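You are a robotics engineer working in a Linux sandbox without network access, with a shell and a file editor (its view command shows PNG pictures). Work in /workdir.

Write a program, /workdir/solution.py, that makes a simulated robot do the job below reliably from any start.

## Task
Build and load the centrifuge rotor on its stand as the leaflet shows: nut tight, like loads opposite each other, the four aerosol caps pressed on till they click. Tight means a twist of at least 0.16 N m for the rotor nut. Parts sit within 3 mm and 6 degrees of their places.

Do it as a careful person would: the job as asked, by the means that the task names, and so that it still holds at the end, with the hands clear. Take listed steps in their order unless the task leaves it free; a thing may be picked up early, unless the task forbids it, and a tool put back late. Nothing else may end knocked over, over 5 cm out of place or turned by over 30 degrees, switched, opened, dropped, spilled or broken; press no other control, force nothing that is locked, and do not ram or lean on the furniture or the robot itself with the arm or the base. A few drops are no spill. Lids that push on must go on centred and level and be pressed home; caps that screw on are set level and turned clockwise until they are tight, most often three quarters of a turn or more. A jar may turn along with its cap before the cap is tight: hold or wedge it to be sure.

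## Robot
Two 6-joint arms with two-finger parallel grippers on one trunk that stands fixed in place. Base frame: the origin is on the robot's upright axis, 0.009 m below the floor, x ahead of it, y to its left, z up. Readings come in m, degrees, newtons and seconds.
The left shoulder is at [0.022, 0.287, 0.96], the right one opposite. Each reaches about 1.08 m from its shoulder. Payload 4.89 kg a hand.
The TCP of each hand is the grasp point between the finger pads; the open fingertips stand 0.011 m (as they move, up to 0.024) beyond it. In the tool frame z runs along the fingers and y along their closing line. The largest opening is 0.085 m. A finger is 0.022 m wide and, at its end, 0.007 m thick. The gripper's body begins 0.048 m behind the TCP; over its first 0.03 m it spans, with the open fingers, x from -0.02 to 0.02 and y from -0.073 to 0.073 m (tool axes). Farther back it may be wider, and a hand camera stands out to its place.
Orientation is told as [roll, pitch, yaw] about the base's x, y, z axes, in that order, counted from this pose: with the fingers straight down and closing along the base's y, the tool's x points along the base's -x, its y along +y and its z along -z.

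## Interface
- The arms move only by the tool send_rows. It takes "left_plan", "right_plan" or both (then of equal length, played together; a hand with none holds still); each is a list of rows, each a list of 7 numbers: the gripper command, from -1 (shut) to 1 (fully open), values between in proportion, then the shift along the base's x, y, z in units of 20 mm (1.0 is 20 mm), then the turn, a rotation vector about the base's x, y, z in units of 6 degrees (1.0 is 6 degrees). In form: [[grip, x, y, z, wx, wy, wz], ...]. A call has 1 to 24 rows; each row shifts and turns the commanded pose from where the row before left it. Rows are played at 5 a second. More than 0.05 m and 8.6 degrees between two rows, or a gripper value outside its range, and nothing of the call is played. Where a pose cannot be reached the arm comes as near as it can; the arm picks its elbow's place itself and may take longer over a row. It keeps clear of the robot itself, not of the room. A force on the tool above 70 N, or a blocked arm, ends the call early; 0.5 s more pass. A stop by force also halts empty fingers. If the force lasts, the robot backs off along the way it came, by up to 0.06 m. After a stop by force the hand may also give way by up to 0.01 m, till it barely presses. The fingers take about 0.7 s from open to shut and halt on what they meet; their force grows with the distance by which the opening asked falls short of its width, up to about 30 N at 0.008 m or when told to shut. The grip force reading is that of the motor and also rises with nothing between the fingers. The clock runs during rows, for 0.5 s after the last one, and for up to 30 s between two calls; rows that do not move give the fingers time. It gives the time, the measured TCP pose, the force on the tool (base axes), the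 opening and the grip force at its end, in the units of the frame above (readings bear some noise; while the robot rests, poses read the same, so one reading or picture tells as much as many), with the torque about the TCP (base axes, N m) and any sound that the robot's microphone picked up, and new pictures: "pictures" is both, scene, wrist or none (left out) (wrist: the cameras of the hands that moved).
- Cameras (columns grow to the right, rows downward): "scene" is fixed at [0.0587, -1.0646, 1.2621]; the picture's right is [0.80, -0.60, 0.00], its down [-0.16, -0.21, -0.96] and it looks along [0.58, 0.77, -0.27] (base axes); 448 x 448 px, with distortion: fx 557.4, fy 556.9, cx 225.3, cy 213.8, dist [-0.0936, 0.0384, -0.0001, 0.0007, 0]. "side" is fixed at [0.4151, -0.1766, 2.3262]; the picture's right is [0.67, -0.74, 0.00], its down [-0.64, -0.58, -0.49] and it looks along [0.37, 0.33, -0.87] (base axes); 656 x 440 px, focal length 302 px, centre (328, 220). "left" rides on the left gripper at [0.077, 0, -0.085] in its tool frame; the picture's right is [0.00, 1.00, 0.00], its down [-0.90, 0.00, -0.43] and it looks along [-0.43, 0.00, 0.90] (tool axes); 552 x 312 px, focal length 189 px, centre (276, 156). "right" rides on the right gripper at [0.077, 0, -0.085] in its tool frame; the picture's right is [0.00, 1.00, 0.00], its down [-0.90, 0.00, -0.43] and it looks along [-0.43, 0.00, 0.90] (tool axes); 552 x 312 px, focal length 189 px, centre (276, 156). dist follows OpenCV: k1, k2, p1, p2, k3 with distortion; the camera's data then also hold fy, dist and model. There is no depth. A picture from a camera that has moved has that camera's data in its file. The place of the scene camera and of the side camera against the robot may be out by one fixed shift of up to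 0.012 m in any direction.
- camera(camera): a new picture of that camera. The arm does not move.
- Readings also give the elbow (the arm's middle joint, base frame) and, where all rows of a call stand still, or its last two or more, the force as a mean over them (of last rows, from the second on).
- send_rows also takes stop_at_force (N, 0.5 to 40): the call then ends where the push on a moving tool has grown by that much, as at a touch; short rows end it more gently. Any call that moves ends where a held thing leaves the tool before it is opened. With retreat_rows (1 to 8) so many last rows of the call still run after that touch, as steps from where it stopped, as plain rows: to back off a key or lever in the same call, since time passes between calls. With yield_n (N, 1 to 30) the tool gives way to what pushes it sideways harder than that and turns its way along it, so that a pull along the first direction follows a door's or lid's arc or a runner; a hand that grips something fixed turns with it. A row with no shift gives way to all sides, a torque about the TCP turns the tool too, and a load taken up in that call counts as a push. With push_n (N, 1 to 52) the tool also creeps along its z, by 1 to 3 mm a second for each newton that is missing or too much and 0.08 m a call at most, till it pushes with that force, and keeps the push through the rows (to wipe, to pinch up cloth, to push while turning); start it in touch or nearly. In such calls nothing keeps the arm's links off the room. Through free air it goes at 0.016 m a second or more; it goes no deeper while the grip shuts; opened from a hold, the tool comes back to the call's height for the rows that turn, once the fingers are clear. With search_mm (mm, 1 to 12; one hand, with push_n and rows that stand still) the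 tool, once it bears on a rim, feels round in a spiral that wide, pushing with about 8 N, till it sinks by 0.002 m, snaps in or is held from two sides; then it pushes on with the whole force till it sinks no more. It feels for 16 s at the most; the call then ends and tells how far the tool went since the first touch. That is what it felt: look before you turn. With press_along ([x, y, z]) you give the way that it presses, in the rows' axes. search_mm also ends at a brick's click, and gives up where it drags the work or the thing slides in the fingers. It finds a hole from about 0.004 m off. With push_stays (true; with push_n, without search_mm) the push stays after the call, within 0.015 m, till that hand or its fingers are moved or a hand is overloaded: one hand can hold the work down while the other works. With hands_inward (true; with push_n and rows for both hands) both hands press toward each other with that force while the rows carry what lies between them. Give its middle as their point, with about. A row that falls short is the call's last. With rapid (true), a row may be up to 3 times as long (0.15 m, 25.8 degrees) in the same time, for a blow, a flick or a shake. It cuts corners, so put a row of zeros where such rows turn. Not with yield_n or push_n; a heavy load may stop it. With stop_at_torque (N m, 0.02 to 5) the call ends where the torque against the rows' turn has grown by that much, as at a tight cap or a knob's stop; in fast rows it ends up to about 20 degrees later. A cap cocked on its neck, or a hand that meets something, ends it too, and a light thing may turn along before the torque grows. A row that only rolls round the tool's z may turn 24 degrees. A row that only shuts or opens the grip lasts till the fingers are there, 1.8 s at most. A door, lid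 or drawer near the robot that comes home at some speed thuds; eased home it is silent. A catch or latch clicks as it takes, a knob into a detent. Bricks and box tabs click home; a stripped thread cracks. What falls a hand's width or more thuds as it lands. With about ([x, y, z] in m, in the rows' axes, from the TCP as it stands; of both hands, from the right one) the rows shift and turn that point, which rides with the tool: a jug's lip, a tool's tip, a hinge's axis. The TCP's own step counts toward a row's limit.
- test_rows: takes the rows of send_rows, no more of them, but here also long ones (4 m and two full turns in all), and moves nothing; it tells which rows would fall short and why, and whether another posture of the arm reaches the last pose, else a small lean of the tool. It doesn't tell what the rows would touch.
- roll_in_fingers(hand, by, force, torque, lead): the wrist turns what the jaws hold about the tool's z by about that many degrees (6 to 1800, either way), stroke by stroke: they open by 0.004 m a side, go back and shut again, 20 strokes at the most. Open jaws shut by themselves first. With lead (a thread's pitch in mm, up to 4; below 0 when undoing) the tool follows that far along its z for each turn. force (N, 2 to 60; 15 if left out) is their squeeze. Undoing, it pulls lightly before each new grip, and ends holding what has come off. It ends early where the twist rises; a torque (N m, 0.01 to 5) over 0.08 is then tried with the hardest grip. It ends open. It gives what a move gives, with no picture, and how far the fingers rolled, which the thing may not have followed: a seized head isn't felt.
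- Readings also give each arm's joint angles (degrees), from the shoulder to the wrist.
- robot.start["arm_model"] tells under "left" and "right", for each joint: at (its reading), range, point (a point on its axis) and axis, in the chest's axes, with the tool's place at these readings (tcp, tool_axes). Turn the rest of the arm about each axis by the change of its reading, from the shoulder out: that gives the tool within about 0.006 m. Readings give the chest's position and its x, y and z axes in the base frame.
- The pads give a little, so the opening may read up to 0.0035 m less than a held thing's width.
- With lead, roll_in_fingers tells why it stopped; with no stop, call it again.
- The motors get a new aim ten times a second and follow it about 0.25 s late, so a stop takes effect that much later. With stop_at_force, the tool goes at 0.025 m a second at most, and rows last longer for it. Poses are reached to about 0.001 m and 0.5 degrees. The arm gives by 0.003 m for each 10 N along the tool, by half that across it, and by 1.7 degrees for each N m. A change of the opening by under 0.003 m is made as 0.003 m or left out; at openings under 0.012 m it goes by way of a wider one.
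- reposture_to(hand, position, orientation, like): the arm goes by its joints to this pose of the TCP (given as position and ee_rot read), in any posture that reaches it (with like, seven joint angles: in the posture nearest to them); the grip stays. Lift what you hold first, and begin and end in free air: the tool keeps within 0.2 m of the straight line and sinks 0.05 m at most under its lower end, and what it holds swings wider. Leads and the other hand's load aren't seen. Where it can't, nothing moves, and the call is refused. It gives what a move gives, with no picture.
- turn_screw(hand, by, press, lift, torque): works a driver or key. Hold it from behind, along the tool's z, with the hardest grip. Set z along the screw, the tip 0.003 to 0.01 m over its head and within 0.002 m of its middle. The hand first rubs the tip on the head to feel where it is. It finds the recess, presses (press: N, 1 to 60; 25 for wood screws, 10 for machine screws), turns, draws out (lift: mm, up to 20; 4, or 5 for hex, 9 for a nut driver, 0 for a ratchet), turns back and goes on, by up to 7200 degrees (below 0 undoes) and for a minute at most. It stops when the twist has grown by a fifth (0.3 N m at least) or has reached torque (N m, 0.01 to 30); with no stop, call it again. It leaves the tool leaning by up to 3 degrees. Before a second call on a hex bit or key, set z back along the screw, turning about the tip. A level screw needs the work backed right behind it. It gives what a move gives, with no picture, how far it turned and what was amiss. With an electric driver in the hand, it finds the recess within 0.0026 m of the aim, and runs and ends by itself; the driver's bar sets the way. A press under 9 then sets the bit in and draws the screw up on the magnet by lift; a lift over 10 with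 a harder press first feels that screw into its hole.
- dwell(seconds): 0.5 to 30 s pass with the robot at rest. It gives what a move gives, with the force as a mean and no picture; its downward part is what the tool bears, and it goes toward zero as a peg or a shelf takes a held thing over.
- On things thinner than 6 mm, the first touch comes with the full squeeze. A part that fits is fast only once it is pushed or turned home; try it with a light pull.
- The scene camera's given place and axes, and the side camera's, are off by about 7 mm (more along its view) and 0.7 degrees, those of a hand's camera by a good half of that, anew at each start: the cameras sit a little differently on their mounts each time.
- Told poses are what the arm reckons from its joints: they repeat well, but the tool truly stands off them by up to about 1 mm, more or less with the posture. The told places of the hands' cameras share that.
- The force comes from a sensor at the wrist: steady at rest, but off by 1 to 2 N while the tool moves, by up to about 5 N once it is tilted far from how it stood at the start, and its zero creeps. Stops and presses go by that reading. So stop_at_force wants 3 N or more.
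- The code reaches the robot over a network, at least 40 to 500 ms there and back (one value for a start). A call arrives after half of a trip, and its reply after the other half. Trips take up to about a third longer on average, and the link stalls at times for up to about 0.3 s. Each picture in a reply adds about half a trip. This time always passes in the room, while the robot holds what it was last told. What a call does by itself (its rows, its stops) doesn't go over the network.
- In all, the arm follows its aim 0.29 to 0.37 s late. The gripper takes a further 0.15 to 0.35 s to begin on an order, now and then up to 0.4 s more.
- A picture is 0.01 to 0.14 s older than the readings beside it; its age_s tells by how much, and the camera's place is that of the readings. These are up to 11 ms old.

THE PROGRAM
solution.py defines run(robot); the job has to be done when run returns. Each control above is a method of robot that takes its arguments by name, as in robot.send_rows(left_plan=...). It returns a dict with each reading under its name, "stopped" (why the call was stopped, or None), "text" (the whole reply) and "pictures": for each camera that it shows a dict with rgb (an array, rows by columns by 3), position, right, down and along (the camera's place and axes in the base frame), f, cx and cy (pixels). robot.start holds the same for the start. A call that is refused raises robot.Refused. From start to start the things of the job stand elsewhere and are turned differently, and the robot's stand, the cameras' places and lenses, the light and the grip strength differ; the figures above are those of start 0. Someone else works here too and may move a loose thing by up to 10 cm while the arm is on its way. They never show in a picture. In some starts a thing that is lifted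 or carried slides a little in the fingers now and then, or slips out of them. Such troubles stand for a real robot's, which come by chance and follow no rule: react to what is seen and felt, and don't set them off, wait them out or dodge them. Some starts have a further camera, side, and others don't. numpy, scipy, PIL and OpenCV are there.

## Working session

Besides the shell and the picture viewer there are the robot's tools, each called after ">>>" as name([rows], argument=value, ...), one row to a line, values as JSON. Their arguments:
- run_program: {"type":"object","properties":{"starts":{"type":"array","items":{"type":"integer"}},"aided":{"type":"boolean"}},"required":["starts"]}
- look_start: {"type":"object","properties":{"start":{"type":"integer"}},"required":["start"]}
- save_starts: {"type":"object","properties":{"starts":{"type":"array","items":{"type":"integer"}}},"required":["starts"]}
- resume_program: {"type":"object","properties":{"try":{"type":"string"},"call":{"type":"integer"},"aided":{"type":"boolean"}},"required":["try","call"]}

Start 0 reads:
time: 0.0
left_position: [0.542, 0.1422, 1.0699]
left_ee_rot: [0.0, 0.0, -0.1]
left_force: [0.0, 0.0, 0.0]
left_moment: [0.0, 0.0, 0.0]
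left_opening: 0.0853
left_grasp_force: 0.0
left_joint angles: [16.0, 7.3, 0.0, 92.9, 100.3, 90.0, 16.0]
left_elbow: [0.1099, 0.3979, 1.382]
right_position: [0.5355, -0.3606, 1.0649]
right_ee_rot: [0.1, -0.1, 0.0]
right_force: [0.0, 0.0, 0.0]
right_moment: [0.0, 0.0, 0.0]
right_opening: 0.0853
right_grasp_force: 0.0
right_joint angles: [-9.2, -3.3, 0.0, 104.7, 101.5, 89.9, -9.2]
right_elbow: [0.0369, -0.4089, 1.384]
chest position: [0.0001, -0.0001, 0.9602]
chest axes: [[1.0, -0.0002, 0.0], [0.0002, 1.0, 0.0], [0.0, 0.0, 1.0]]
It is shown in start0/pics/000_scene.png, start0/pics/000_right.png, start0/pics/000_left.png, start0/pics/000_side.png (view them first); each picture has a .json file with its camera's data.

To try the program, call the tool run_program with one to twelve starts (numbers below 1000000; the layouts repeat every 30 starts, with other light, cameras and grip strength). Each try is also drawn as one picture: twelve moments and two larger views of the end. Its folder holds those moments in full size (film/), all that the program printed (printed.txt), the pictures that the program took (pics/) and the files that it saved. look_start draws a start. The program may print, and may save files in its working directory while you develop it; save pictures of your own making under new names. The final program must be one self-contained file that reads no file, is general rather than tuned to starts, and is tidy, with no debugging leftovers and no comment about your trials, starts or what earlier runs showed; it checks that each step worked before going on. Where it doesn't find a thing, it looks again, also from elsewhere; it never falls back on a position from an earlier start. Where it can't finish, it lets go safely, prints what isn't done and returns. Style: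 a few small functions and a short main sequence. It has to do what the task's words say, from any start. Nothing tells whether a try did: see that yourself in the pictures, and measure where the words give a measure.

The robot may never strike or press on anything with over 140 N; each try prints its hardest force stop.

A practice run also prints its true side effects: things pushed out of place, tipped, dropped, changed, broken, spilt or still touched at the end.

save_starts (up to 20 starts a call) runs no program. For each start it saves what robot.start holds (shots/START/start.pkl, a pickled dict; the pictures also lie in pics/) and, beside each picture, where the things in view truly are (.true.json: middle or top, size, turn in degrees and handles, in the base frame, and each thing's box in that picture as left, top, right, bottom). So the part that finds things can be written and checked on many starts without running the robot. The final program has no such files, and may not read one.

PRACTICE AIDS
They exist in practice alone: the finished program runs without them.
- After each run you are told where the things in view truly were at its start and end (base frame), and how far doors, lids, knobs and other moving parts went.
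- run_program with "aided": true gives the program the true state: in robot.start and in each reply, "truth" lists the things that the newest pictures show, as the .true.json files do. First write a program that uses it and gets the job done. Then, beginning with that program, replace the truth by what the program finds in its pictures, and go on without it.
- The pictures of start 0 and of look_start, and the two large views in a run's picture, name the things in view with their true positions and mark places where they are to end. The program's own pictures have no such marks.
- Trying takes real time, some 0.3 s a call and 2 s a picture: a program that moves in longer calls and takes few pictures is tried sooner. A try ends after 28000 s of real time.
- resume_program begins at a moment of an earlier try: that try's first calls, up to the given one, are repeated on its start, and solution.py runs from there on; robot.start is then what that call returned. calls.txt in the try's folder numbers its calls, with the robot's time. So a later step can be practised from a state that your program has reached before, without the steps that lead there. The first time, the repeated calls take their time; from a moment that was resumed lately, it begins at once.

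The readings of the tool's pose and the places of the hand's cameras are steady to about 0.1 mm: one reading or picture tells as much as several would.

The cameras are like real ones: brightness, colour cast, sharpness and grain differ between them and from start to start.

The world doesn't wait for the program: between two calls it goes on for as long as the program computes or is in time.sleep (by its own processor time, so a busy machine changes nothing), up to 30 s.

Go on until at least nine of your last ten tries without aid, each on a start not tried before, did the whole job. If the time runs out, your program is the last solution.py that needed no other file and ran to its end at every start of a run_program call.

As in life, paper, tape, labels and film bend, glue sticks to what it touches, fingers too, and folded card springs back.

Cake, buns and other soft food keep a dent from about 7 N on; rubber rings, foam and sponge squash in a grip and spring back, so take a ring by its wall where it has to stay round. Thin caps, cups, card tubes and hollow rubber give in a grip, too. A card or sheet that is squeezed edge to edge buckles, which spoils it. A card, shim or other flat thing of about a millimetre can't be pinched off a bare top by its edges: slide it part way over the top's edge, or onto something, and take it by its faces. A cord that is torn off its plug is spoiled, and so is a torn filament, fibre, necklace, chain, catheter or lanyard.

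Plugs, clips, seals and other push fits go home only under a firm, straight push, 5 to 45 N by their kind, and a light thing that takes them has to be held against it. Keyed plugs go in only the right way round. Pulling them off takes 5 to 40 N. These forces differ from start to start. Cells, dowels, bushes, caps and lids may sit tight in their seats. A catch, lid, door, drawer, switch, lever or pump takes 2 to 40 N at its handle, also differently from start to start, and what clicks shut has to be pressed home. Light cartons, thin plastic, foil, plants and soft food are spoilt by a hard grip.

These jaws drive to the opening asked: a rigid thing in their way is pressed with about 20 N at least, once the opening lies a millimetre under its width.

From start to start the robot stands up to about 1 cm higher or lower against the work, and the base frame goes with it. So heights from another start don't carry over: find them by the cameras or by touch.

```bash
cd /workdir && ls -laR . | head -50 && cat start0/pics/*.json; nproc; free -g; python3 -c "import cv2, scipy, numpy; print(cv2.__version__, scipy.__version__, numpy.__version__)"
```

```text
.:
total 16
drwxr-xr-x  4 agent agent 4096 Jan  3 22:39 .
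drwxr-xr-x 22 root  root  4096 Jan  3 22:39 ..
drwxr-xr-x  2 agent agent 4096 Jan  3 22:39 pics
drwxr-xr-x  3 agent agent 4096 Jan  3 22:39 start0

./pics:
total 8
drwxr-xr-x 2 agent agent 4096 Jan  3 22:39 .
drwxr-xr-x 4 agent agent 4096 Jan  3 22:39 ..

./start0:
total 12
drwxr-xr-x 3 agent agent 4096 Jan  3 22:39 .
drwxr-xr-x 4 agent agent 4096 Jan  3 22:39 ..
drwxr-xr-x 2 agent agent 4096 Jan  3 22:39 pics

./start0/pics:
total 1312
drwxr-xr-x 2 agent agent   4096 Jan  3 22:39 .
drwxr-xr-x 3 agent agent   4096 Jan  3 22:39 ..
-rw-r--r-- 1 agent agent    194 Jan  1  1970 000_left.json
-rw-r--r-- 1 agent agent 271140 Jan  1  1970 000_left.png
-rw-r--r-- 1 agent agent    196 Jan  1  1970 000_right.json
-rw-r--r-- 1 agent agent 251086 Jan  1  1970 000_right.png
-rw-r--r-- 1 agent agent    276 Jan  1  1970 000_scene.json
-rw-r--r-- 1 agent agent 289414 Jan  1  1970 000_scene.png
-rw-r--r-- 1 agent agent    199 Jan  1  1970 000_side.json
-rw-r--r-- 1 agent agent 499305 Jan  1  1970 000_side.png
{"position": [0.464, 0.1421, 1.1542], "right": [0.0002, 1.0, 0.0004], "down": [0.9025, -0.0003, 0.4307], "along": [0.4307, 0.0002, -0.9025], "f": 189.3, "cx": 276.0, "cy": 156.0, "age_s": 0.039}{"position": [0.4593, -0.3615, 1.1496], "right": [-0.0011, 1.0, 0.0015], "down": [0.9017, 0.0004, 0.4325], "along": [0.4325, 0.0019, -0.9017], "f": 189.3, "cx": 276.0, "cy": 156.0, "age_s": 0.019}{"position": [0.0587, -1.0646, 1.2621], "right": [0.7962, -0.605, 0.0], "down": [-0.1627, -0.2142, -0.9631], "along": [0.5827, 0.7669, -0.269], "f": 557.4, "cx": 225.3, "cy": 213.8, "fy": 556.9, "dist": [-0.0936, 0.0384, -0.0001, 0.0007, 0], "model": "radial", "age_s": 0.099}{"position": [0.4151, -0.1766, 2.3262], "right": [0.6719, -0.7406, 0.0], "down": [-0.6442, -0.5845, -0.4934], "along": [0.3654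, 0.3315, -0.8698], "f": 301.9, "cx": 328.0, "cy": 220.0, "age_s": 0.094}2
               total        used        free      shared  buff/cache   available
Mem:               3           0           3           0           0           3
Swap:              0           0           0
4.12.0 1.16.1 2.3.5
```

View /workdir/start0/pics/000_scene.png

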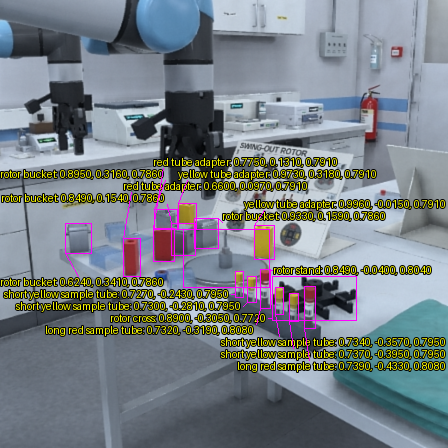

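View /workdir/start0/pics/000_right.png

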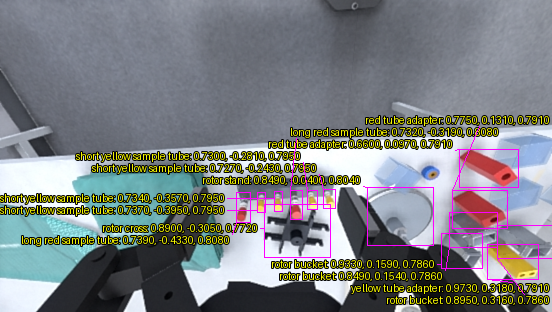

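View /workdir/start0/pics/000_left.png

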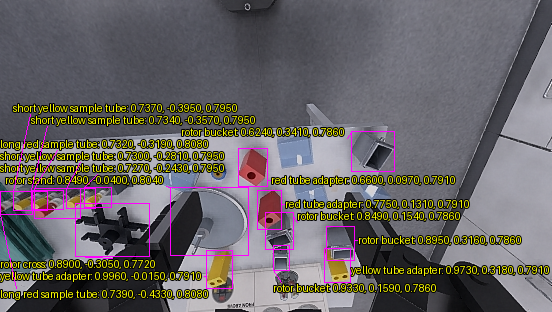

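View /workdir/start0/pics/000_side.png

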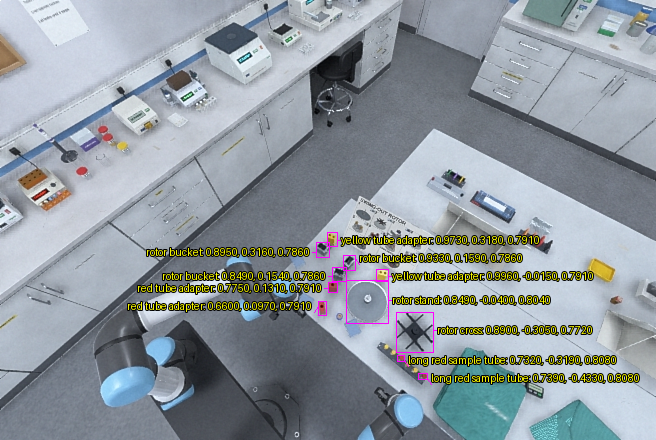

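>>> save_starts(starts=[0,1,2,3,4,5,6,7,8,9,10,11,12,13,14])

```text
shots/0: start.pkl, pics/000_scene.true.json, pics/000_right.true.json, pics/000_left.true.json, pics/000_side.true.json
shots/1: start.pkl, pics/000_scene.true.json, pics/000_right.true.json, pics/000_left.true.json, pics/000_side.true.json
shots/2: start.pkl, pics/000_scene.true.json, pics/000_right.true.json, pics/000_left.true.json, pics/000_side.true.json
shots/3: start.pkl, pics/000_scene.true.json, pics/000_right.true.json, pics/000_left.true.json, pics/000_side.true.json
shots/4: start.pkl, pics/000_scene.true.json, pics/000_right.true.json, pics/000_left.true.json, pics/000_side.true.json
shots/5: start.pkl, pics/000_scene.true.json, pics/000_right.true.json, pics/000_left.true.json, pics/000_side.true.json
shots/6: start.pkl, pics/000_scene.true.json, pics/000_right.true.json, pics/000_left.true.json, pics/000_side.true.json
shots/7: start.pkl, pics/000_scene.true.json, pics/000_right.true.json, pics/000_left.true.json, pics/000_side.true.json
shots/8: start.pkl, pics/000_scene.true.json, pics/000_right.true.json, pics/000_left.true.json, pics/000_side.true.json
shots/9: start.pkl, pics/000_scene.true.json, pics/000_right.true.json, pics/000_left.true.json, pics/000_side.true.json
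shots/10: start.pkl, pics/000_scene.true.json, pics/000_right.true.json, pics/000_left.true.json, pics/000_side.true.json
shots/11: start.pkl, pics/000_scene.true.json, pics/000_right.true.json, pics/000_left.true.json, pics/000_side.true.json
shots/12: start.pkl, pics/000_scene.true.json, pics/000_right.true.json, pics/000_left.true.json, pics/000_side.true.json
shots/13: start.pkl, pics/000_scene.true.json, pics/000_right.true.json, pics/000_left.true.json, pics/000_side.true.json
shots/14: start.pkl, pics/000_scene.true.json, pics/000_right.true.json, pics/000_left.true.json, pics/000_side.true.json
```

>>> save_starts(starts=[15,16,17,18,19,20,21,22,23,24,25,26,27,28,29])

```text
shots/15: start.pkl, pics/000_scene.true.json, pics/000_right.true.json, pics/000_left.true.json, pics/000_side.true.json
shots/16: start.pkl, pics/000_scene.true.json, pics/000_right.true.json, pics/000_left.true.json, pics/000_side.true.json
shots/17: start.pkl, pics/000_scene.true.json, pics/000_right.true.json, pics/000_left.true.json, pics/000_side.true.json
shots/18: start.pkl, pics/000_scene.true.json, pics/000_right.true.json, pics/000_left.true.json, pics/000_side.true.json
shots/19: start.pkl, pics/000_scene.true.json, pics/000_right.true.json, pics/000_left.true.json, pics/000_side.true.json
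shots/20: start.pkl, pics/000_scene.true.json, pics/000_right.true.json, pics/000_left.true.json, pics/000_side.true.json
shots/21: start.pkl, pics/000_scene.true.json, pics/000_right.true.json, pics/000_left.true.json, pics/000_side.true.json
shots/22: start.pkl, pics/000_scene.true.json, pics/000_right.true.json, pics/000_left.true.json, pics/000_side.true.json
shots/23: start.pkl, pics/000_scene.true.json, pics/000_right.true.json, pics/000_left.true.json, pics/000_side.true.json
shots/24: start.pkl, pics/000_scene.true.json, pics/000_right.true.json, pics/000_left.true.json, pics/000_side.true.json
shots/25: start.pkl, pics/000_scene.true.json, pics/000_right.true.json, pics/000_left.true.json, pics/000_side.true.json
shots/26: start.pkl, pics/000_scene.true.json, pics/000_right.true.json, pics/000_left.true.json, pics/000_side.true.json
shots/27: start.pkl, pics/000_scene.true.json, pics/000_right.true.json, pics/000_left.true.json, pics/000_side.true.json
shots/28: start.pkl, pics/000_scene.true.json, pics/000_right.true.json, pics/000_left.true.json, pics/000_side.true.json
shots/29: start.pkl, pics/000_scene.true.json, pics/000_right.true.json, pics/000_left.true.json, pics/000_side.true.json
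```

```bash
cd /workdir && ls -R shots/0; cat shots/0/pics/000_side.true.json; echo; python3 -c "
import pickle
d=pickle.load(open('shots/0/start.pkl','rb'))
for k,v in d.items():
    if k=='pictures':
        for c,p in v.items(): print(c,{a:(b.shape if hasattr(b,'shape') else b) for a,b in p.items()})
    else: print(k,repr(v))
"
```

```text
shots/0:
pics
start.pkl

shots/0/pics:
000_left.json
000_left.png
000_left.true.json
000_right.json
000_right.png
000_right.true.json
000_scene.json
000_scene.png
000_scene.true.json
000_side.json
000_side.png
000_side.true.json
{"time_s": 0.0, "things": [{"name": "rotor stand", "centre": [0.849, -0.04, 0.804], "size": [0.216, 0.216, 0.11], "yaw": -86.0, "tilt": 0, "foot_top_z": [0.749, 0.859], "box": [346, 280, 388, 323]}, {"name": "rotor cross", "centre": [0.89, -0.305, 0.772], "size": [0.176, 0.176, 0.046], "yaw": -100.0, "tilt": 0, "foot_top_z": [0.749, 0.795], "box": [396, 312, 433, 352]}, {"name": "rotor bucket", "centre": [0.933, 0.159, 0.786], "size": [0.042, 0.07, 0.074], "yaw": -90.0, "tilt": 0, "foot_top_z": [0.749, 0.823], "box": [343, 255, 355, 270]}, {"name": "yellow tube adapter", "centre": [0.996, -0.015, 0.791], "size": [0.029, 0.045, 0.083], "yaw": 29.0, "tilt": 0, "foot_top_z": [0.749, 0.832], "box": [376, 269, 388, 281]}, {"name": "short yellow sample tube", "centre": [0.727, -0.243, 0.795], "size": [0.017, 0.017, 0.084], "yaw": -86.0, "tilt": 0, "foot_top_z": [0.753, 0.837]}, {"name": "short yellow sample tube", "centre": [0.73, -0.281, 0.795], "size": [0.017, 0.017, 0.084], "yaw": -86.0, "tilt": 0, "foot_top_z": [0.753, 0.837]}, {"name": "rotor bucket", "centre": [0.849, 0.154, 0.786], "size": [0.042, 0.07, 0.074], "yaw": -155.0, "tilt": 0, "foot_top_z": [0.749, 0.823], "box": [332, 267, 346, 281]}, {"name":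 "red tube adapter", "centre": [0.66, 0.097, 0.791], "size": [0.029, 0.045, 0.083], "yaw": 141.0, "tilt": 0, "foot_top_z": [0.749, 0.832], "box": [318, 301, 326, 315]}, {"name": "long red sample tube", "centre": [0.732, -0.319, 0.808], "size": [0.02, 0.02, 0.109], "yaw": -86.0, "tilt": 0, "foot_top_z": [0.753, 0.862], "box": [397, 355, 404, 361]}, {"name": "rotor bucket", "centre": [0.624, 0.341, 0.786], "size": [0.042, 0.07, 0.074], "yaw": -109.0, "tilt": 0, "foot_top_z": [0.749, 0.823]}, {"name": "yellow tube adapter", "centre": [0.973, 0.318, 0.791], "size": [0.029, 0.045, 0.083], "yaw": 17.0, "tilt": 0, "foot_top_z": [0.749, 0.832], "box": [327, 232, 337, 246]}, {"name": "short yellow sample tube", "centre": [0.734, -0.357, 0.795], "size": [0.017, 0.017, 0.084], "yaw": -86.0, "tilt": 0, "foot_top_z": [0.753, 0.837]}, {"name": "short yellow sample tube", "centre": [0.737, -0.395, 0.795], "size": [0.017, 0.017, 0.084], "yaw": -86.0, "tilt": 0, "foot_top_z": [0.753, 0.837]}, {"name": "rotor bucket", "centre": [0.895, 0.316, 0.786], "size": [0.042, 0.07, 0.074], "yaw": -173.0, "tilt": 0, "foot_top_z": [0.749, 0.823], "box": [316, 242, 329, 257]}, {"name": "red tube adapter", "centre": [0.775, 0.131, 0.791], "size": [0.029, 0.045, 0.083], "yaw": -140.0, "tilt": 0, "foot_top_z": [0.749, 0.832], "box": [328, 282, 337, 292]}, {"name": "long red sample tube", "centre": [0.739, -0.433, 0.808], "size": [0.02, 0.02, 0.109], "yaw": -86.0, "tilt": 0, "foot_top_z": [0.753, 0.862], "box": [418, 373, 427, 379]}]}
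stopped None
text 'time: 0.0\nleft_position: [0.542, 0.1422, 1.0699]\nleft_ee_rot: [0.0, 0.0, -0.1]\nleft_force: [0.0, 0.0, 0.0]\nleft_moment: [0.0, 0.0, 0.0]\nleft_opening: 0.0853\nleft_grasp_force: 0.0\nleft_joint angles: [16.0, 7.3, 0.0, 92.9, 100.3, 90.0, 16.0]\nleft_elbow: [0.1099, 0.3979, 1.382]\nright_position: [0.5355, -0.3606, 1.0649]\nright_ee_rot: [0.1, -0.1, 0.0]\nright_force: [0.0, 0.0, 0.0]\nright_moment: [0.0, 0.0, 0.0]\nright_opening: 0.0853\nright_grasp_force: 0.0\nright_joint angles: [-9.2, -3.3, 0.0, 104.7, 101.5, 89.9, -9.2]\nright_elbow: [0.0369, -0.4089, 1.384]\nchest position: [0.0001, -0.0001, 0.9602]\nchest axes: [[1.0, -0.0002, 0.0], [0.0002, 1.0, 0.0], [0.0, 0.0, 1.0]]'
time 0.0
left_position [0.542, 0.1422, 1.0699]
left_ee_rot [0.0, 0.0, -0.1]
left_force [0.0, 0.0, 0.0]
left_moment [0.0, 0.0, 0.0]
left_opening 0.0853
left_grasp_force 0.0
left_joint angles [16.0, 7.3, 0.0, 92.9, 100.3, 90.0, 16.0]
left_elbow [0.1099, 0.3979, 1.382]
right_position [0.5355, -0.3606, 1.0649]
right_ee_rot [0.1, -0.1, 0.0]
right_force [0.0, 0.0, 0.0]
right_moment [0.0, 0.0, 0.0]
right_opening 0.0853
right_grasp_force 0.0
right_joint angles [-9.2, -3.3, 0.0, 104.7, 101.5, 89.9, -9.2]
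right_elbow [0.0369, -0.4089, 1.384]
chest position [0.0001, -0.0001, 0.9602]
chest axes [[1.0, -0.0002, 0.0], [0.0002, 1.0, 0.0], [0.0, 0.0, 1.0]]
scene {'position': (3,), 'right': (3,), 'down': (3,), 'along': (3,), 'f': 557.4, 'cx': 225.3, 'cy': 213.8, 'fy': 556.9, 'dist': (5,), 'model': 'radial', 'age_s': 0.099, 'rgb': (448, 448, 3)}
right {'position': (3,), 'right': (3,), 'down': (3,), 'along': (3,), 'f': 189.3, 'cx': 276.0, 'cy': 156.0, 'age_s': 0.019, 'rgb': (312, 552, 3)}
left {'position': (3,), 'right': (3,), 'down': (3,), 'along': (3,), 'f': 189.3, 'cx': 276.0, 'cy': 156.0, 'age_s': 0.039, 'rgb': (312, 552, 3)}
side {'position': (3,), 'right': (3,), 'down': (3,), 'along': (3,), 'f': 301.9, 'cx': 328.0, 'cy': 220.0, 'age_s': 0.094, 'rgb': (440, 656, 3)}
arm_model {'left': {'at': [16.0, 7.32, 0.0, 92.93, 100.25, 89.99, 15.96], 'range': [[-170.0, 170.0], [-95.0, 112.0], [0.0, 0.0], [2.0, 164.0], [-66.0, 273.0], [-170.0, 170.0], [-175.0, 175.0]], 'point': [[0.06, 0.42, 0.0], [0.022, 0.2873, 0.0], [0.022, 0.2873, 0.0], [0.1101, 0.3983, 0.4215], [0.4809, 0.292, 0.3517], [0.4459, 0.1699, 0.3517], [0.542, 0.1423, 0.2517]], 'axis': [[0.0, 0.0, -1.0], [0.2757, 0.9612, 0.0], [0.0, 0.0, 0.0], [0.2757, 0.9612, 0.0], [-0.2757, -0.9612, 0.0], [0.9612, -0.2757, -0.0001], [0.0001, 0.0001, 1.0]], 'slides': [False, False, False, False, False, False, False], 'tcp': [0.542, 0.1423, 0.1097], 'tool_axes': [[-1.0, 0.0008, 0.0001], [0.0008, 1.0, -0.0001], [-0.0001, -0.0001, -1.0]]}, 'right': {'at': [-9.16, -3.32, 0.0, 104.72, 101.48, 89.9, -9.19], 'range': [[-170.0, 170.0], [-95.0, 112.0], [0.0, 0.0], [2.0, 164.0], [-66.0, 273.0], [-170.0, 170.0], [-175.0, 175.0]], 'point': [[0.06, -0.42, 0.0], [0.082, -0.2838, 0.0], [0.082, -0.2838, 0.0], [0.0368, -0.4092, 0.4243], [0.4162, -0.4703, 0.3468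], [0.4364, -0.3449, 0.3468], [0.5353, -0.3607, 0.2469]], 'axis': [[0.0, 0.0, 1.0], [0.1591, 0.9873, 0.0], [0.0, 0.0, 0.0], [0.1591, 0.9873, 0.0], [-0.1591, -0.9873, 0.0], [-0.9873, 0.1591, -0.0014], [0.0017, 0.0015, -1.0]], 'slides': [False, False, False, False, False, False, False], 'tcp': [0.5355, -0.3605, 0.1049], 'tool_axes': [[-1.0, -0.0007, -0.0017], [-0.0007, 1.0, 0.0014], [0.0017, 0.0015, -1.0]]}}
```

```bash
cd /workdir && mkdir -p dev view && cat > dev/summ.py <<'E'
import json,glob,pickle,sys
for s in range(30):
    d=pickle.load(open(f'shots/{s}/start.pkl','rb'))
    th={}
    for f in glob.glob(f'shots/{s}/pics/*.true.json'):
        for t in json.load(open(f))['things']:
            th[(t['name'],tuple(t.get('centre',t.get('top',[]))))]=t
    print('==',s,list(d['pictures']),d['left_position'],d['right_position'],d['left_ee_rot'],d['pictures']['scene']['position'],d['pictures']['left']['f'],d['pictures']['left']['rgb'].shape,d['pictures']['scene']['rgb'].shape, d['chest position'])
    if s<int(sys.argv[1]):
      for k in sorted(th):
        t=th[k]; print('   ',{a:b for a,b in t.items() if a!='box'})
E
python3 dev/summ.py 2
```

```text
== 0 ['scene', 'right', 'left', 'side'] [0.542, 0.1422, 1.0699] [0.5355, -0.3606, 1.0649] [0.0, 0.0, -0.1] [ 0.0587 -1.0646  1.2621] 189.3 (312, 552, 3) (448, 448, 3) [0.0001, -0.0001, 0.9602]
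    {'name': 'long red sample tube', 'centre': [0.732, -0.319, 0.808], 'size': [0.02, 0.02, 0.109], 'yaw': -86.0, 'tilt': 0, 'foot_top_z': [0.753, 0.862]}
    {'name': 'long red sample tube', 'centre': [0.739, -0.433, 0.808], 'size': [0.02, 0.02, 0.109], 'yaw': -86.0, 'tilt': 0, 'foot_top_z': [0.753, 0.862]}
    {'name': 'red tube adapter', 'centre': [0.66, 0.097, 0.791], 'size': [0.029, 0.045, 0.083], 'yaw': 141.0, 'tilt': 0, 'foot_top_z': [0.749, 0.832]}
    {'name': 'red tube adapter', 'centre': [0.775, 0.131, 0.791], 'size': [0.029, 0.045, 0.083], 'yaw': -140.0, 'tilt': 0, 'foot_top_z': [0.749, 0.832]}
    {'name': 'rotor bucket', 'centre': [0.624, 0.341, 0.786], 'size': [0.042, 0.07, 0.074], 'yaw': -109.0, 'tilt': 0, 'foot_top_z': [0.749, 0.823]}
    {'name': 'rotor bucket', 'centre': [0.849, 0.154, 0.786], 'size': [0.042, 0.07, 0.074], 'yaw': -155.0, 'tilt': 0, 'foot_top_z': [0.749, 0.823]}
    {'name': 'rotor bucket', 'centre': [0.895, 0.316, 0.786], 'size': [0.042, 0.07, 0.074], 'yaw': -173.0, 'tilt': 0, 'foot_top_z': [0.749, 0.823]}
    {'name': 'rotor bucket', 'centre': [0.933, 0.159, 0.786], 'size': [0.042, 0.07, 0.074], 'yaw': -90.0, 'tilt': 0, 'foot_top_z': [0.749, 0.823]}
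    {'name': 'rotor cross', 'centre': [0.89, -0.305, 0.772], 'size': [0.176, 0.176, 0.046], 'yaw': -100.0, 'tilt': 0, 'foot_top_z': [0.749, 0.795]}
    {'name': 'rotor stand', 'centre': [0.849, -0.04, 0.804], 'size': [0.216, 0.216, 0.11], 'yaw': -86.0, 'tilt': 0, 'foot_top_z': [0.749, 0.859]}
    {'name': 'short yellow sample tube', 'centre': [0.727, -0.243, 0.795], 'size': [0.017, 0.017, 0.084], 'yaw': -86.0, 'tilt': 0, 'foot_top_z': [0.753, 0.837]}
    {'name': 'short yellow sample tube', 'centre': [0.73, -0.281, 0.795], 'size': [0.017, 0.017, 0.084], 'yaw': -86.0, 'tilt': 0, 'foot_top_z': [0.753, 0.837]}
    {'name': 'short yellow sample tube', 'centre': [0.734, -0.357, 0.795], 'size': [0.017, 0.017, 0.084], 'yaw': -86.0, 'tilt': 0, 'foot_top_z': [0.753, 0.837]}
    {'name': 'short yellow sample tube', 'centre': [0.737, -0.395, 0.795], 'size': [0.017, 0.017, 0.084], 'yaw': -86.0, 'tilt': 0, 'foot_top_z': [0.753, 0.837]}
    {'name': 'yellow tube adapter', 'centre': [0.973, 0.318, 0.791], 'size': [0.029, 0.045, 0.083], 'yaw': 17.0, 'tilt': 0, 'foot_top_z': [0.749, 0.832]}
    {'name': 'yellow tube adapter', 'centre': [0.996, -0.015, 0.791], 'size': [0.029, 0.045, 0.083], 'yaw': 29.0, 'tilt': 0, 'foot_top_z': [0.749, 0.832]}
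== 1 ['scene', 'right', 'left', 'side'] [0.5681, 0.209, 1.0606] [0.492, -0.2696, 1.0803] [0.0, 0.0, 0.0] [ 0.4899 -0.8076  1.2475] 189.3 (312, 552, 3) (448, 448, 3) [-0.0, 0.0002, 0.9601]
    {'name': 'long red sample tube', 'centre': [0.76, -0.3, 0.796], 'size': [0.02, 0.02, 0.109], 'yaw': -89.0, 'tilt': 0, 'foot_top_z': [0.742, 0.851]}
    {'name': 'long red sample tube', 'centre': [0.762, -0.414, 0.796], 'size': [0.02, 0.02, 0.109], 'yaw': -89.0, 'tilt': 0, 'foot_top_z': [0.742, 0.851]}
    {'name': 'red tube adapter', 'centre': [0.736, -0.1, 0.779], 'size': [0.029, 0.045, 0.083], 'yaw': 30.0, 'tilt': 0, 'foot_top_z': [0.738, 0.821]}
    {'name': 'red tube adapter', 'centre': [1.03, 0.171, 0.779], 'size': [0.029, 0.045, 0.083], 'yaw': -128.0, 'tilt': 0, 'foot_top_z': [0.738, 0.821]}
    {'name': 'rotor bucket', 'centre': [0.675, 0.316, 0.775], 'size': [0.042, 0.07, 0.074], 'yaw': 169.0, 'tilt': 0, 'foot_top_z': [0.738, 0.812]}
    {'name': 'rotor bucket', 'centre': [0.853, 0.349, 0.775], 'size': [0.042, 0.07, 0.074], 'yaw': -145.0, 'tilt': 0, 'foot_top_z': [0.738, 0.812]}
    {'name': 'rotor bucket', 'centre': [0.923, 0.153, 0.775], 'size': [0.042, 0.07, 0.074], 'yaw': -105.0, 'tilt': 0, 'foot_top_z': [0.738, 0.812]}
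    {'name': 'rotor bucket', 'centre': [0.975, 0.26, 0.775], 'size': [0.042, 0.07, 0.074], 'yaw': -153.0, 'tilt': 0, 'foot_top_z': [0.738, 0.812]}
    {'name': 'rotor cross', 'centre': [0.912, -0.339, 0.761], 'size': [0.176, 0.176, 0.046], 'yaw': -161.0, 'tilt': 0, 'foot_top_z': [0.738, 0.784]}
    {'name': 'rotor stand', 'centre': [0.889, -0.026, 0.793], 'size': [0.216, 0.216, 0.11], 'yaw': -89.0, 'tilt': 0, 'foot_top_z': [0.738, 0.847]}
    {'name': 'short yellow sample tube', 'centre': [0.758, -0.224, 0.784], 'size': [0.017, 0.017, 0.084], 'yaw': -89.0, 'tilt': 0, 'foot_top_z': [0.742, 0.826]}
    {'name': 'short yellow sample tube', 'centre': [0.759, -0.262, 0.784], 'size': [0.017, 0.017, 0.084], 'yaw': -89.0, 'tilt': 0, 'foot_top_z': [0.742, 0.826]}
    {'name': 'short yellow sample tube', 'centre': [0.76, -0.338, 0.784], 'size': [0.017, 0.017, 0.084], 'yaw': -89.0, 'tilt': 0, 'foot_top_z': [0.742, 0.826]}
    {'name': 'short yellow sample tube', 'centre': [0.761, -0.376, 0.784], 'size': [0.017, 0.017, 0.084], 'yaw': -89.0, 'tilt': 0, 'foot_top_z': [0.742, 0.826]}
    {'name': 'yellow tube adapter', 'centre': [0.694, 0.111, 0.779], 'size': [0.029, 0.045, 0.083], 'yaw': 54.0, 'tilt': 0, 'foot_top_z': [0.738, 0.821]}
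    {'name': 'yellow tube adapter', 'centre': [0.898, 0.231, 0.779], 'size': [0.029, 0.045, 0.083], 'yaw': -103.0, 'tilt': 0, 'foot_top_z': [0.738, 0.821]}
== 2 ['scene', 'right', 'left', 'side'] [0.5061, 0.2418, 1.043] [0.6992, -0.2808, 1.0342] [0.0, -0.1, 0.0] [ 2.1456 -1.2911  1.8634] 189.3 (312, 552, 3) (448, 448, 3) [0.0, 0.0002, 0.96]
== 3 ['scene', 'right', 'left', 'side'] [0.5359, 0.3391, 1.0488] [0.5514, -0.1017, 1.0717] [0.0, 0.0, 0.0] [ 0.7209 -0.5911  1.6062] 189.3 (312, 552, 3) (448, 448, 3) [0.0001, -0.0, 0.9601]
== 4 ['scene', 'right', 'left', 'side'] [0.5525, 0.0942, 1.0548] [0.5746, -0.4398, 1.0507] [0.0, 0.0, 0.0] [-0.1673 -1.8946  1.5135] 189.3 (312, 552, 3) (448, 448, 3) [0.0001, -0.0001, 0.9599]
== 5 ['scene', 'right', 'left', 'side'] [0.5217, 0.2055, 1.0502] [0.5167, -0.2169, 1.0949] [0.0, 0.0, 0.0] [ 0.1373 -1.352   1.5683] 189.3 (312, 552, 3) (448, 448, 3) [0.0, 0.0002, 0.9603]
== 6 ['scene', 'right', 'left', 'side'] [0.6258, 0.2473, 1.0788] [0.5186, -0.2125, 1.1072] [0.0, 0.0, 0.0] [ 0.7885 -0.7643  1.5542] 189.3 (312, 552, 3) (448, 448, 3) [-0.0, 0.0001, 0.9598]
== 7 ['scene', 'right', 'left', 'side'] [0.5148, 0.2214, 1.0549] [0.6356, -0.2287, 1.0639] [0.0, 0.0, 0.0] [ 0.0796 -0.5148  1.3185] 189.3 (312, 552, 3) (448, 448, 3) [0.0001, -0.0001, 0.9599]
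== 8 ['scene', 'right', 'left', 'side'] [0.552, 0.0972, 1.0427] [0.6255, -0.4078, 1.0805] [0.0, 0.0, -0.1] [-0.2833 -1.1983  1.5477] 189.3 (312, 552, 3) (448, 448, 3) [-0.0001, -0.0002, 0.96]
== 9 ['scene', 'right', 'left', 'side'] [0.5024, 0.2488, 1.0906] [0.5371, -0.1607, 1.1099] [0.0, 0.0, 0.0] [ 0.1786 -0.87    1.2972] 189.3 (312, 552, 3) (448, 448, 3) [-0.0002, -0.0001, 0.9601]
== 10 ['scene', 'right', 'left', 'side'] [0.5303, 0.1814, 1.0765] [0.6874, -0.3242, 1.0472] [0.0, 0.0, 0.0] [ 0.2135 -1.4433  1.5675] 189.3 (312, 552, 3) (448, 448, 3) [-0.0001, 0.0001, 0.9601]
== 11 ['scene', 'right', 'left', 'side'] [0.5103, 0.2317, 1.0962] [0.6116, -0.3362, 1.1087] [0.0, 0.0, 0.0] [-0.1038 -1.2347  1.5957] 189.3 (312, 552, 3) (448, 448, 3) [0.0002, 0.0, 0.96]
== 12 ['scene', 'right', 'left', 'side'] [0.5332, 0.1733, 1.1215] [0.6103, -0.3075, 1.0523] [0.0, 0.0, 0.0] [-0.1834 -1.8271  1.6033] 189.3 (312, 552, 3) (448, 448, 3) [-0.0, -0.0, 0.9602]
== 13 ['scene', 'right', 'left', 'side'] [0.5467, 0.1226, 1.1207] [0.5099, -0.234, 1.1061] [0.0, 0.1, 0.0] [-0.5557 -1.4946  2.0101] 189.3 (312, 552, 3) (448, 448, 3) [0.0001, -0.0001, 0.9602]
== 14 ['scene', 'right', 'left', 'side'] [0.5362, 0.1644, 1.0766] [0.6321, -0.4009, 1.0719] [0.0, 0.0, 0.3] [ 0.2556 -1.5335  1.3185] 189.3 (312, 552, 3) (448, 448, 3) [-0.0001, 0.0001, 0.9601]
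== 15 ['scene', 'right', 'left', 'side'] [0.512, 0.228, 1.0961] [0.5267, -0.1922, 1.0501] [0.0, 0.0, 0.0] [ 0.0275 -1.2817  1.5578] 189.3 (312, 552, 3) (448, 448, 3) [-0.0, -0.0, 0.96]
== 16 ['scene', 'right', 'left', 'side'] [0.5429, 0.1387, 1.1264] [0.674, -0.3202, 1.0455] [0.0, 0.0, 0.1] [ 0.0243 -1.3914  1.4867] 189.3 (312, 552, 3) (448, 448, 3) [-0.0001, 0.0, 0.96]
== 17 ['scene', 'right', 'left', 'side'] [0.64, 0.1675, 1.0732] [0.5589, -0.2769, 1.1232] [0.0, -0.1, 0.0] [ 0.6053 -0.8383  1.2712] 189.3 (312, 552, 3) (448, 448, 3) [0.0001, 0.0001, 0.96]
== 18 ['scene', 'right', 'left', 'side'] [0.519, 0.2118, 1.1359] [0.6588, -0.2278, 1.0542] [0.0, 0.0, 0.0] [ 1.4125 -1.0191  1.5624] 189.3 (312, 552, 3) (448, 448, 3) [0.0001, -0.0001, 0.9599]
== 19 ['scene', 'right', 'left', 'side'] [0.5077, 0.2376, 1.0997] [0.5191, -0.2119, 1.1246] [0.0, 0.0, 0.0] [-0.059  -0.7526  1.3921] 189.3 (312, 552, 3) (448, 448, 3) [0.0001, -0.0, 0.96]
== 20 ['scene', 'right', 'left', 'side'] [0.5439, 0.1353, 1.1389] [0.5088, -0.4091, 1.1069] [0.0, 0.0, 0.0] [-0.9826 -2.0624  1.7907] 189.3 (312, 552, 3) (448, 448, 3) [-0.0, -0.0001, 0.9601]
== 21 ['scene', 'right', 'left', 'side'] [0.6401, 0.2724, 1.075] [0.5726, -0.2598, 1.0664] [0.0, -0.1, 0.1] [-0.1375 -1.1931  1.3718] 189.3 (312, 552, 3) (448, 448, 3) [0.0001, -0.0, 0.96]
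== 22 ['scene', 'right', 'left', 'side'] [0.4981, 0.2575, 1.0966] [0.5348, -0.1675, 1.1143] [0.0, 0.0, 0.0] [-0.3777 -1.5232  1.8873] 189.3 (312, 552, 3) (448, 448, 3) [-0.0, 0.0001, 0.96]
== 23 ['scene', 'right', 'left', 'side'] [0.5569, 0.0635, 1.0591] [0.5571, -0.3715, 1.1206] [0.0, 0.0, 0.0] [-0.0758 -1.3833  1.6086] 189.3 (312, 552, 3) (448, 448, 3) [-0.0001, 0.0001, 0.9601]
== 24 ['scene', 'right', 'left', 'side'] [0.5502, 0.1082, 1.0722] [0.6174, -0.5132, 1.0885] [0.0, -0.1, 0.0] [-1.3292 -1.6702  1.9335] 189.3 (312, 552, 3) (448, 448, 3) [-0.0001, -0.0001, 0.9601]
== 25 ['scene', 'right', 'left', 'side'] [0.6693, 0.2355, 1.068] [0.6276, -0.3022, 1.0552] [-0.1, 0.1, 0.1] [ 0.8365 -0.8174  1.5601] 189.3 (312, 552, 3) (448, 448, 3) [0.0, -0.0001, 0.9602]
== 26 ['scene', 'right', 'left', 'side'] [0.6041, 0.2589, 1.1059] [0.5253, -0.1951, 1.1049] [0.0, 0.0, 0.0] [ 0.5961 -0.6465  1.676 ] 189.3 (312, 552, 3) (448, 448, 3) [-0.0002, -0.0001, 0.96]
== 27 ['scene', 'right', 'left', 'side'] [0.5345, 0.1693, 1.0889] [0.6701, -0.3346, 1.0418] [0.0, 0.0, 0.1] [ 0.656  -1.2215  1.4614] 189.3 (312, 552, 3) (448, 448, 3) [0.0001, 0.0002, 0.96]
== 28 ['scene', 'right', 'left', 'side'] [0.5918, 0.2189, 1.1347] [0.6371, -0.3638, 1.0999] [0.0, 0.0, 0.1] [ 0.2713 -0.7307  1.28  ] 189.3 (312, 552, 3) (448, 448, 3) [-0.0001, -0.0, 0.96]
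== 29 ['scene', 'right', 'left', 'side'] [0.5347, 0.1675, 1.0752] [0.5778, -0.3921, 1.1257] [0.0, 0.0, 0.0] [-0.0377 -1.8892  1.7141] 189.3 (312, 552, 3) (448, 448, 3) [-0.0001, -0.0, 0.96]
```

```bash
cd /workdir && python3 -c "
from PIL import Image
im=Image.open('shots/0/pics/000_scene.png').crop((40,130,400,350)).resize((1440,880),Image.LANCZOS); im.save('view/a.png')
im=Image.open('shots/0/pics/000_left.png').resize((1656,936),Image.LANCZOS); im.save('view/b.png')
"
```

```text
(no output)
```

View /workdir/view/a.png

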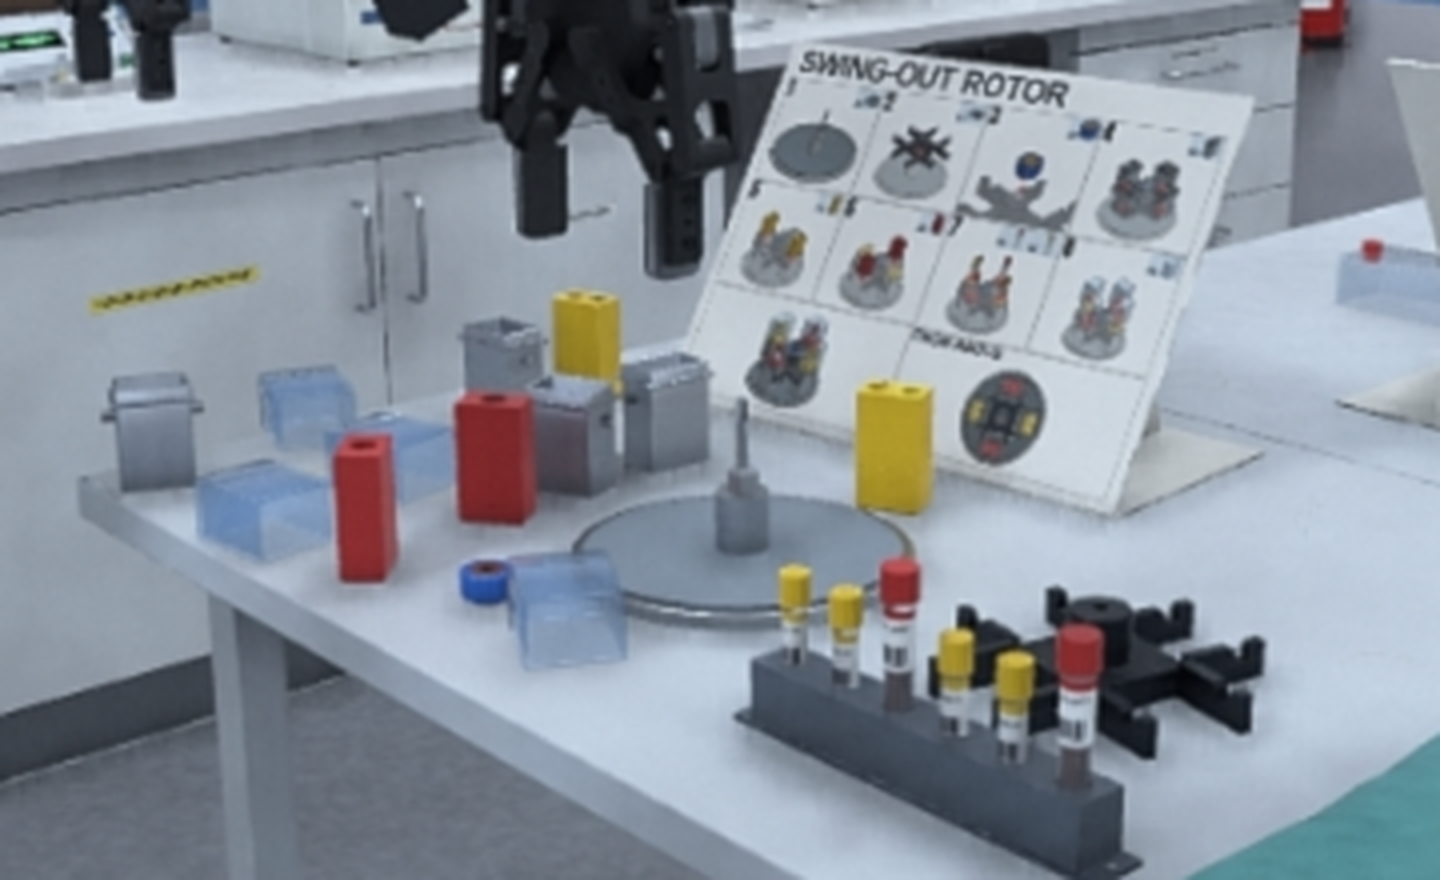

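View /workdir/view/b.png

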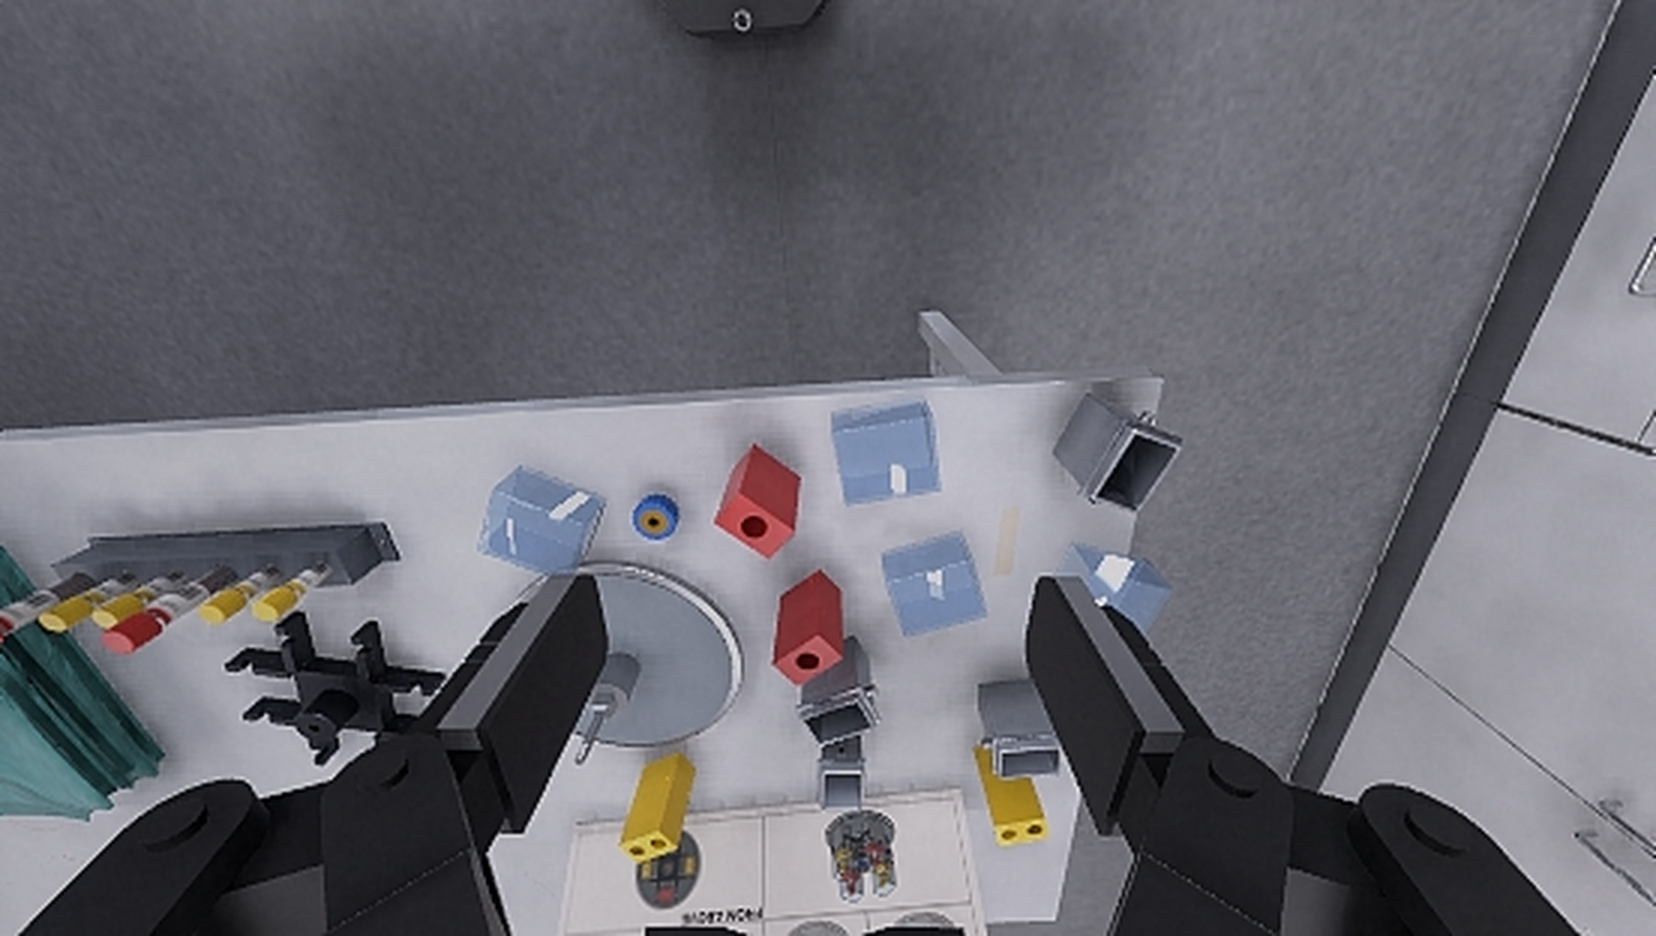

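```bash
cd /workdir && python3 -c "
from PIL import Image
W=Image.new('RGB',(552*3,200*5))
for i in range(15):
    im=Image.open(f'shots/{i}/pics/000_left.png').crop((0,112,552,312)); W.paste(im,((i%3)*552,(i//3)*200))
W.save('view/a.png')
"
python3 - <<'E'
import json,glob,collections,numpy as np
c=collections.Counter()
P=collections.defaultdict(list)
for s in range(30):
    th={}
    for f in glob.glob(f'/workdir/shots/{s}/pics/*.true.json'):
        for t in json.load(open(f))['things']:
            th[(t['name'],tuple(t.get('centre',t.get('top',[]))))]=t
    for k,t in th.items():
        c[(t['name'],tuple(t['size']),t['tilt'])]+=1
        P[t['name']].append(t['centre']+[t['yaw'],t['foot_top_z'][0]])
for k in sorted(c): print(k,c[k])
for k,v in P.items(): v=np.array(v); print(k,v.min(0),v.max(0))
E
```

```text
('long red sample tube', (0.02, 0.02, 0.109), 0) 60
('red tube adapter', (0.029, 0.045, 0.083), 0) 60
('rotor bucket', (0.042, 0.07, 0.074), 0) 120
('rotor cross', (0.176, 0.176, 0.046), 0) 30
('rotor stand', (0.216, 0.216, 0.11), 0) 30
('short yellow sample tube', (0.017, 0.017, 0.084), 0) 120
('yellow tube adapter', (0.029, 0.045, 0.083), 0) 60
rotor stand [ 8.05e-01 -1.43e-01  7.85e-01 -1.59e+02  7.31e-01] [  0.956   0.209   0.804 171.      0.749]
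rotor cross [   0.852   -0.478    0.754 -176.       0.731] [ 9.79e-01 -4.40e-02  7.72e-01  1.80e+02  7.49e-01]
rotor bucket [ 5.91e-01 -7.40e-02  7.68e-01 -1.76e+02  7.31e-01] [  1.105   0.569   0.786 179.      0.749]
yellow tube adapter [ 6.16e-01 -3.70e-02  7.72e-01 -1.79e+02  7.31e-01] [  1.123   0.544   0.791 179.      0.749]
short yellow sample tube [  0.663  -0.467   0.777 -97.      0.735] [  0.801   0.      0.795 -83.      0.753]
red tube adapter [ 6.01e-01 -1.05e-01  7.72e-01 -1.78e+02  7.31e-01] [  1.105   0.554   0.791 177.      0.749]
long red sample tube [  0.662  -0.505   0.789 -97.      0.735] [ 8.06e-01 -7.50e-02  8.08e-01 -8.30e+01  7.53e-01]
```

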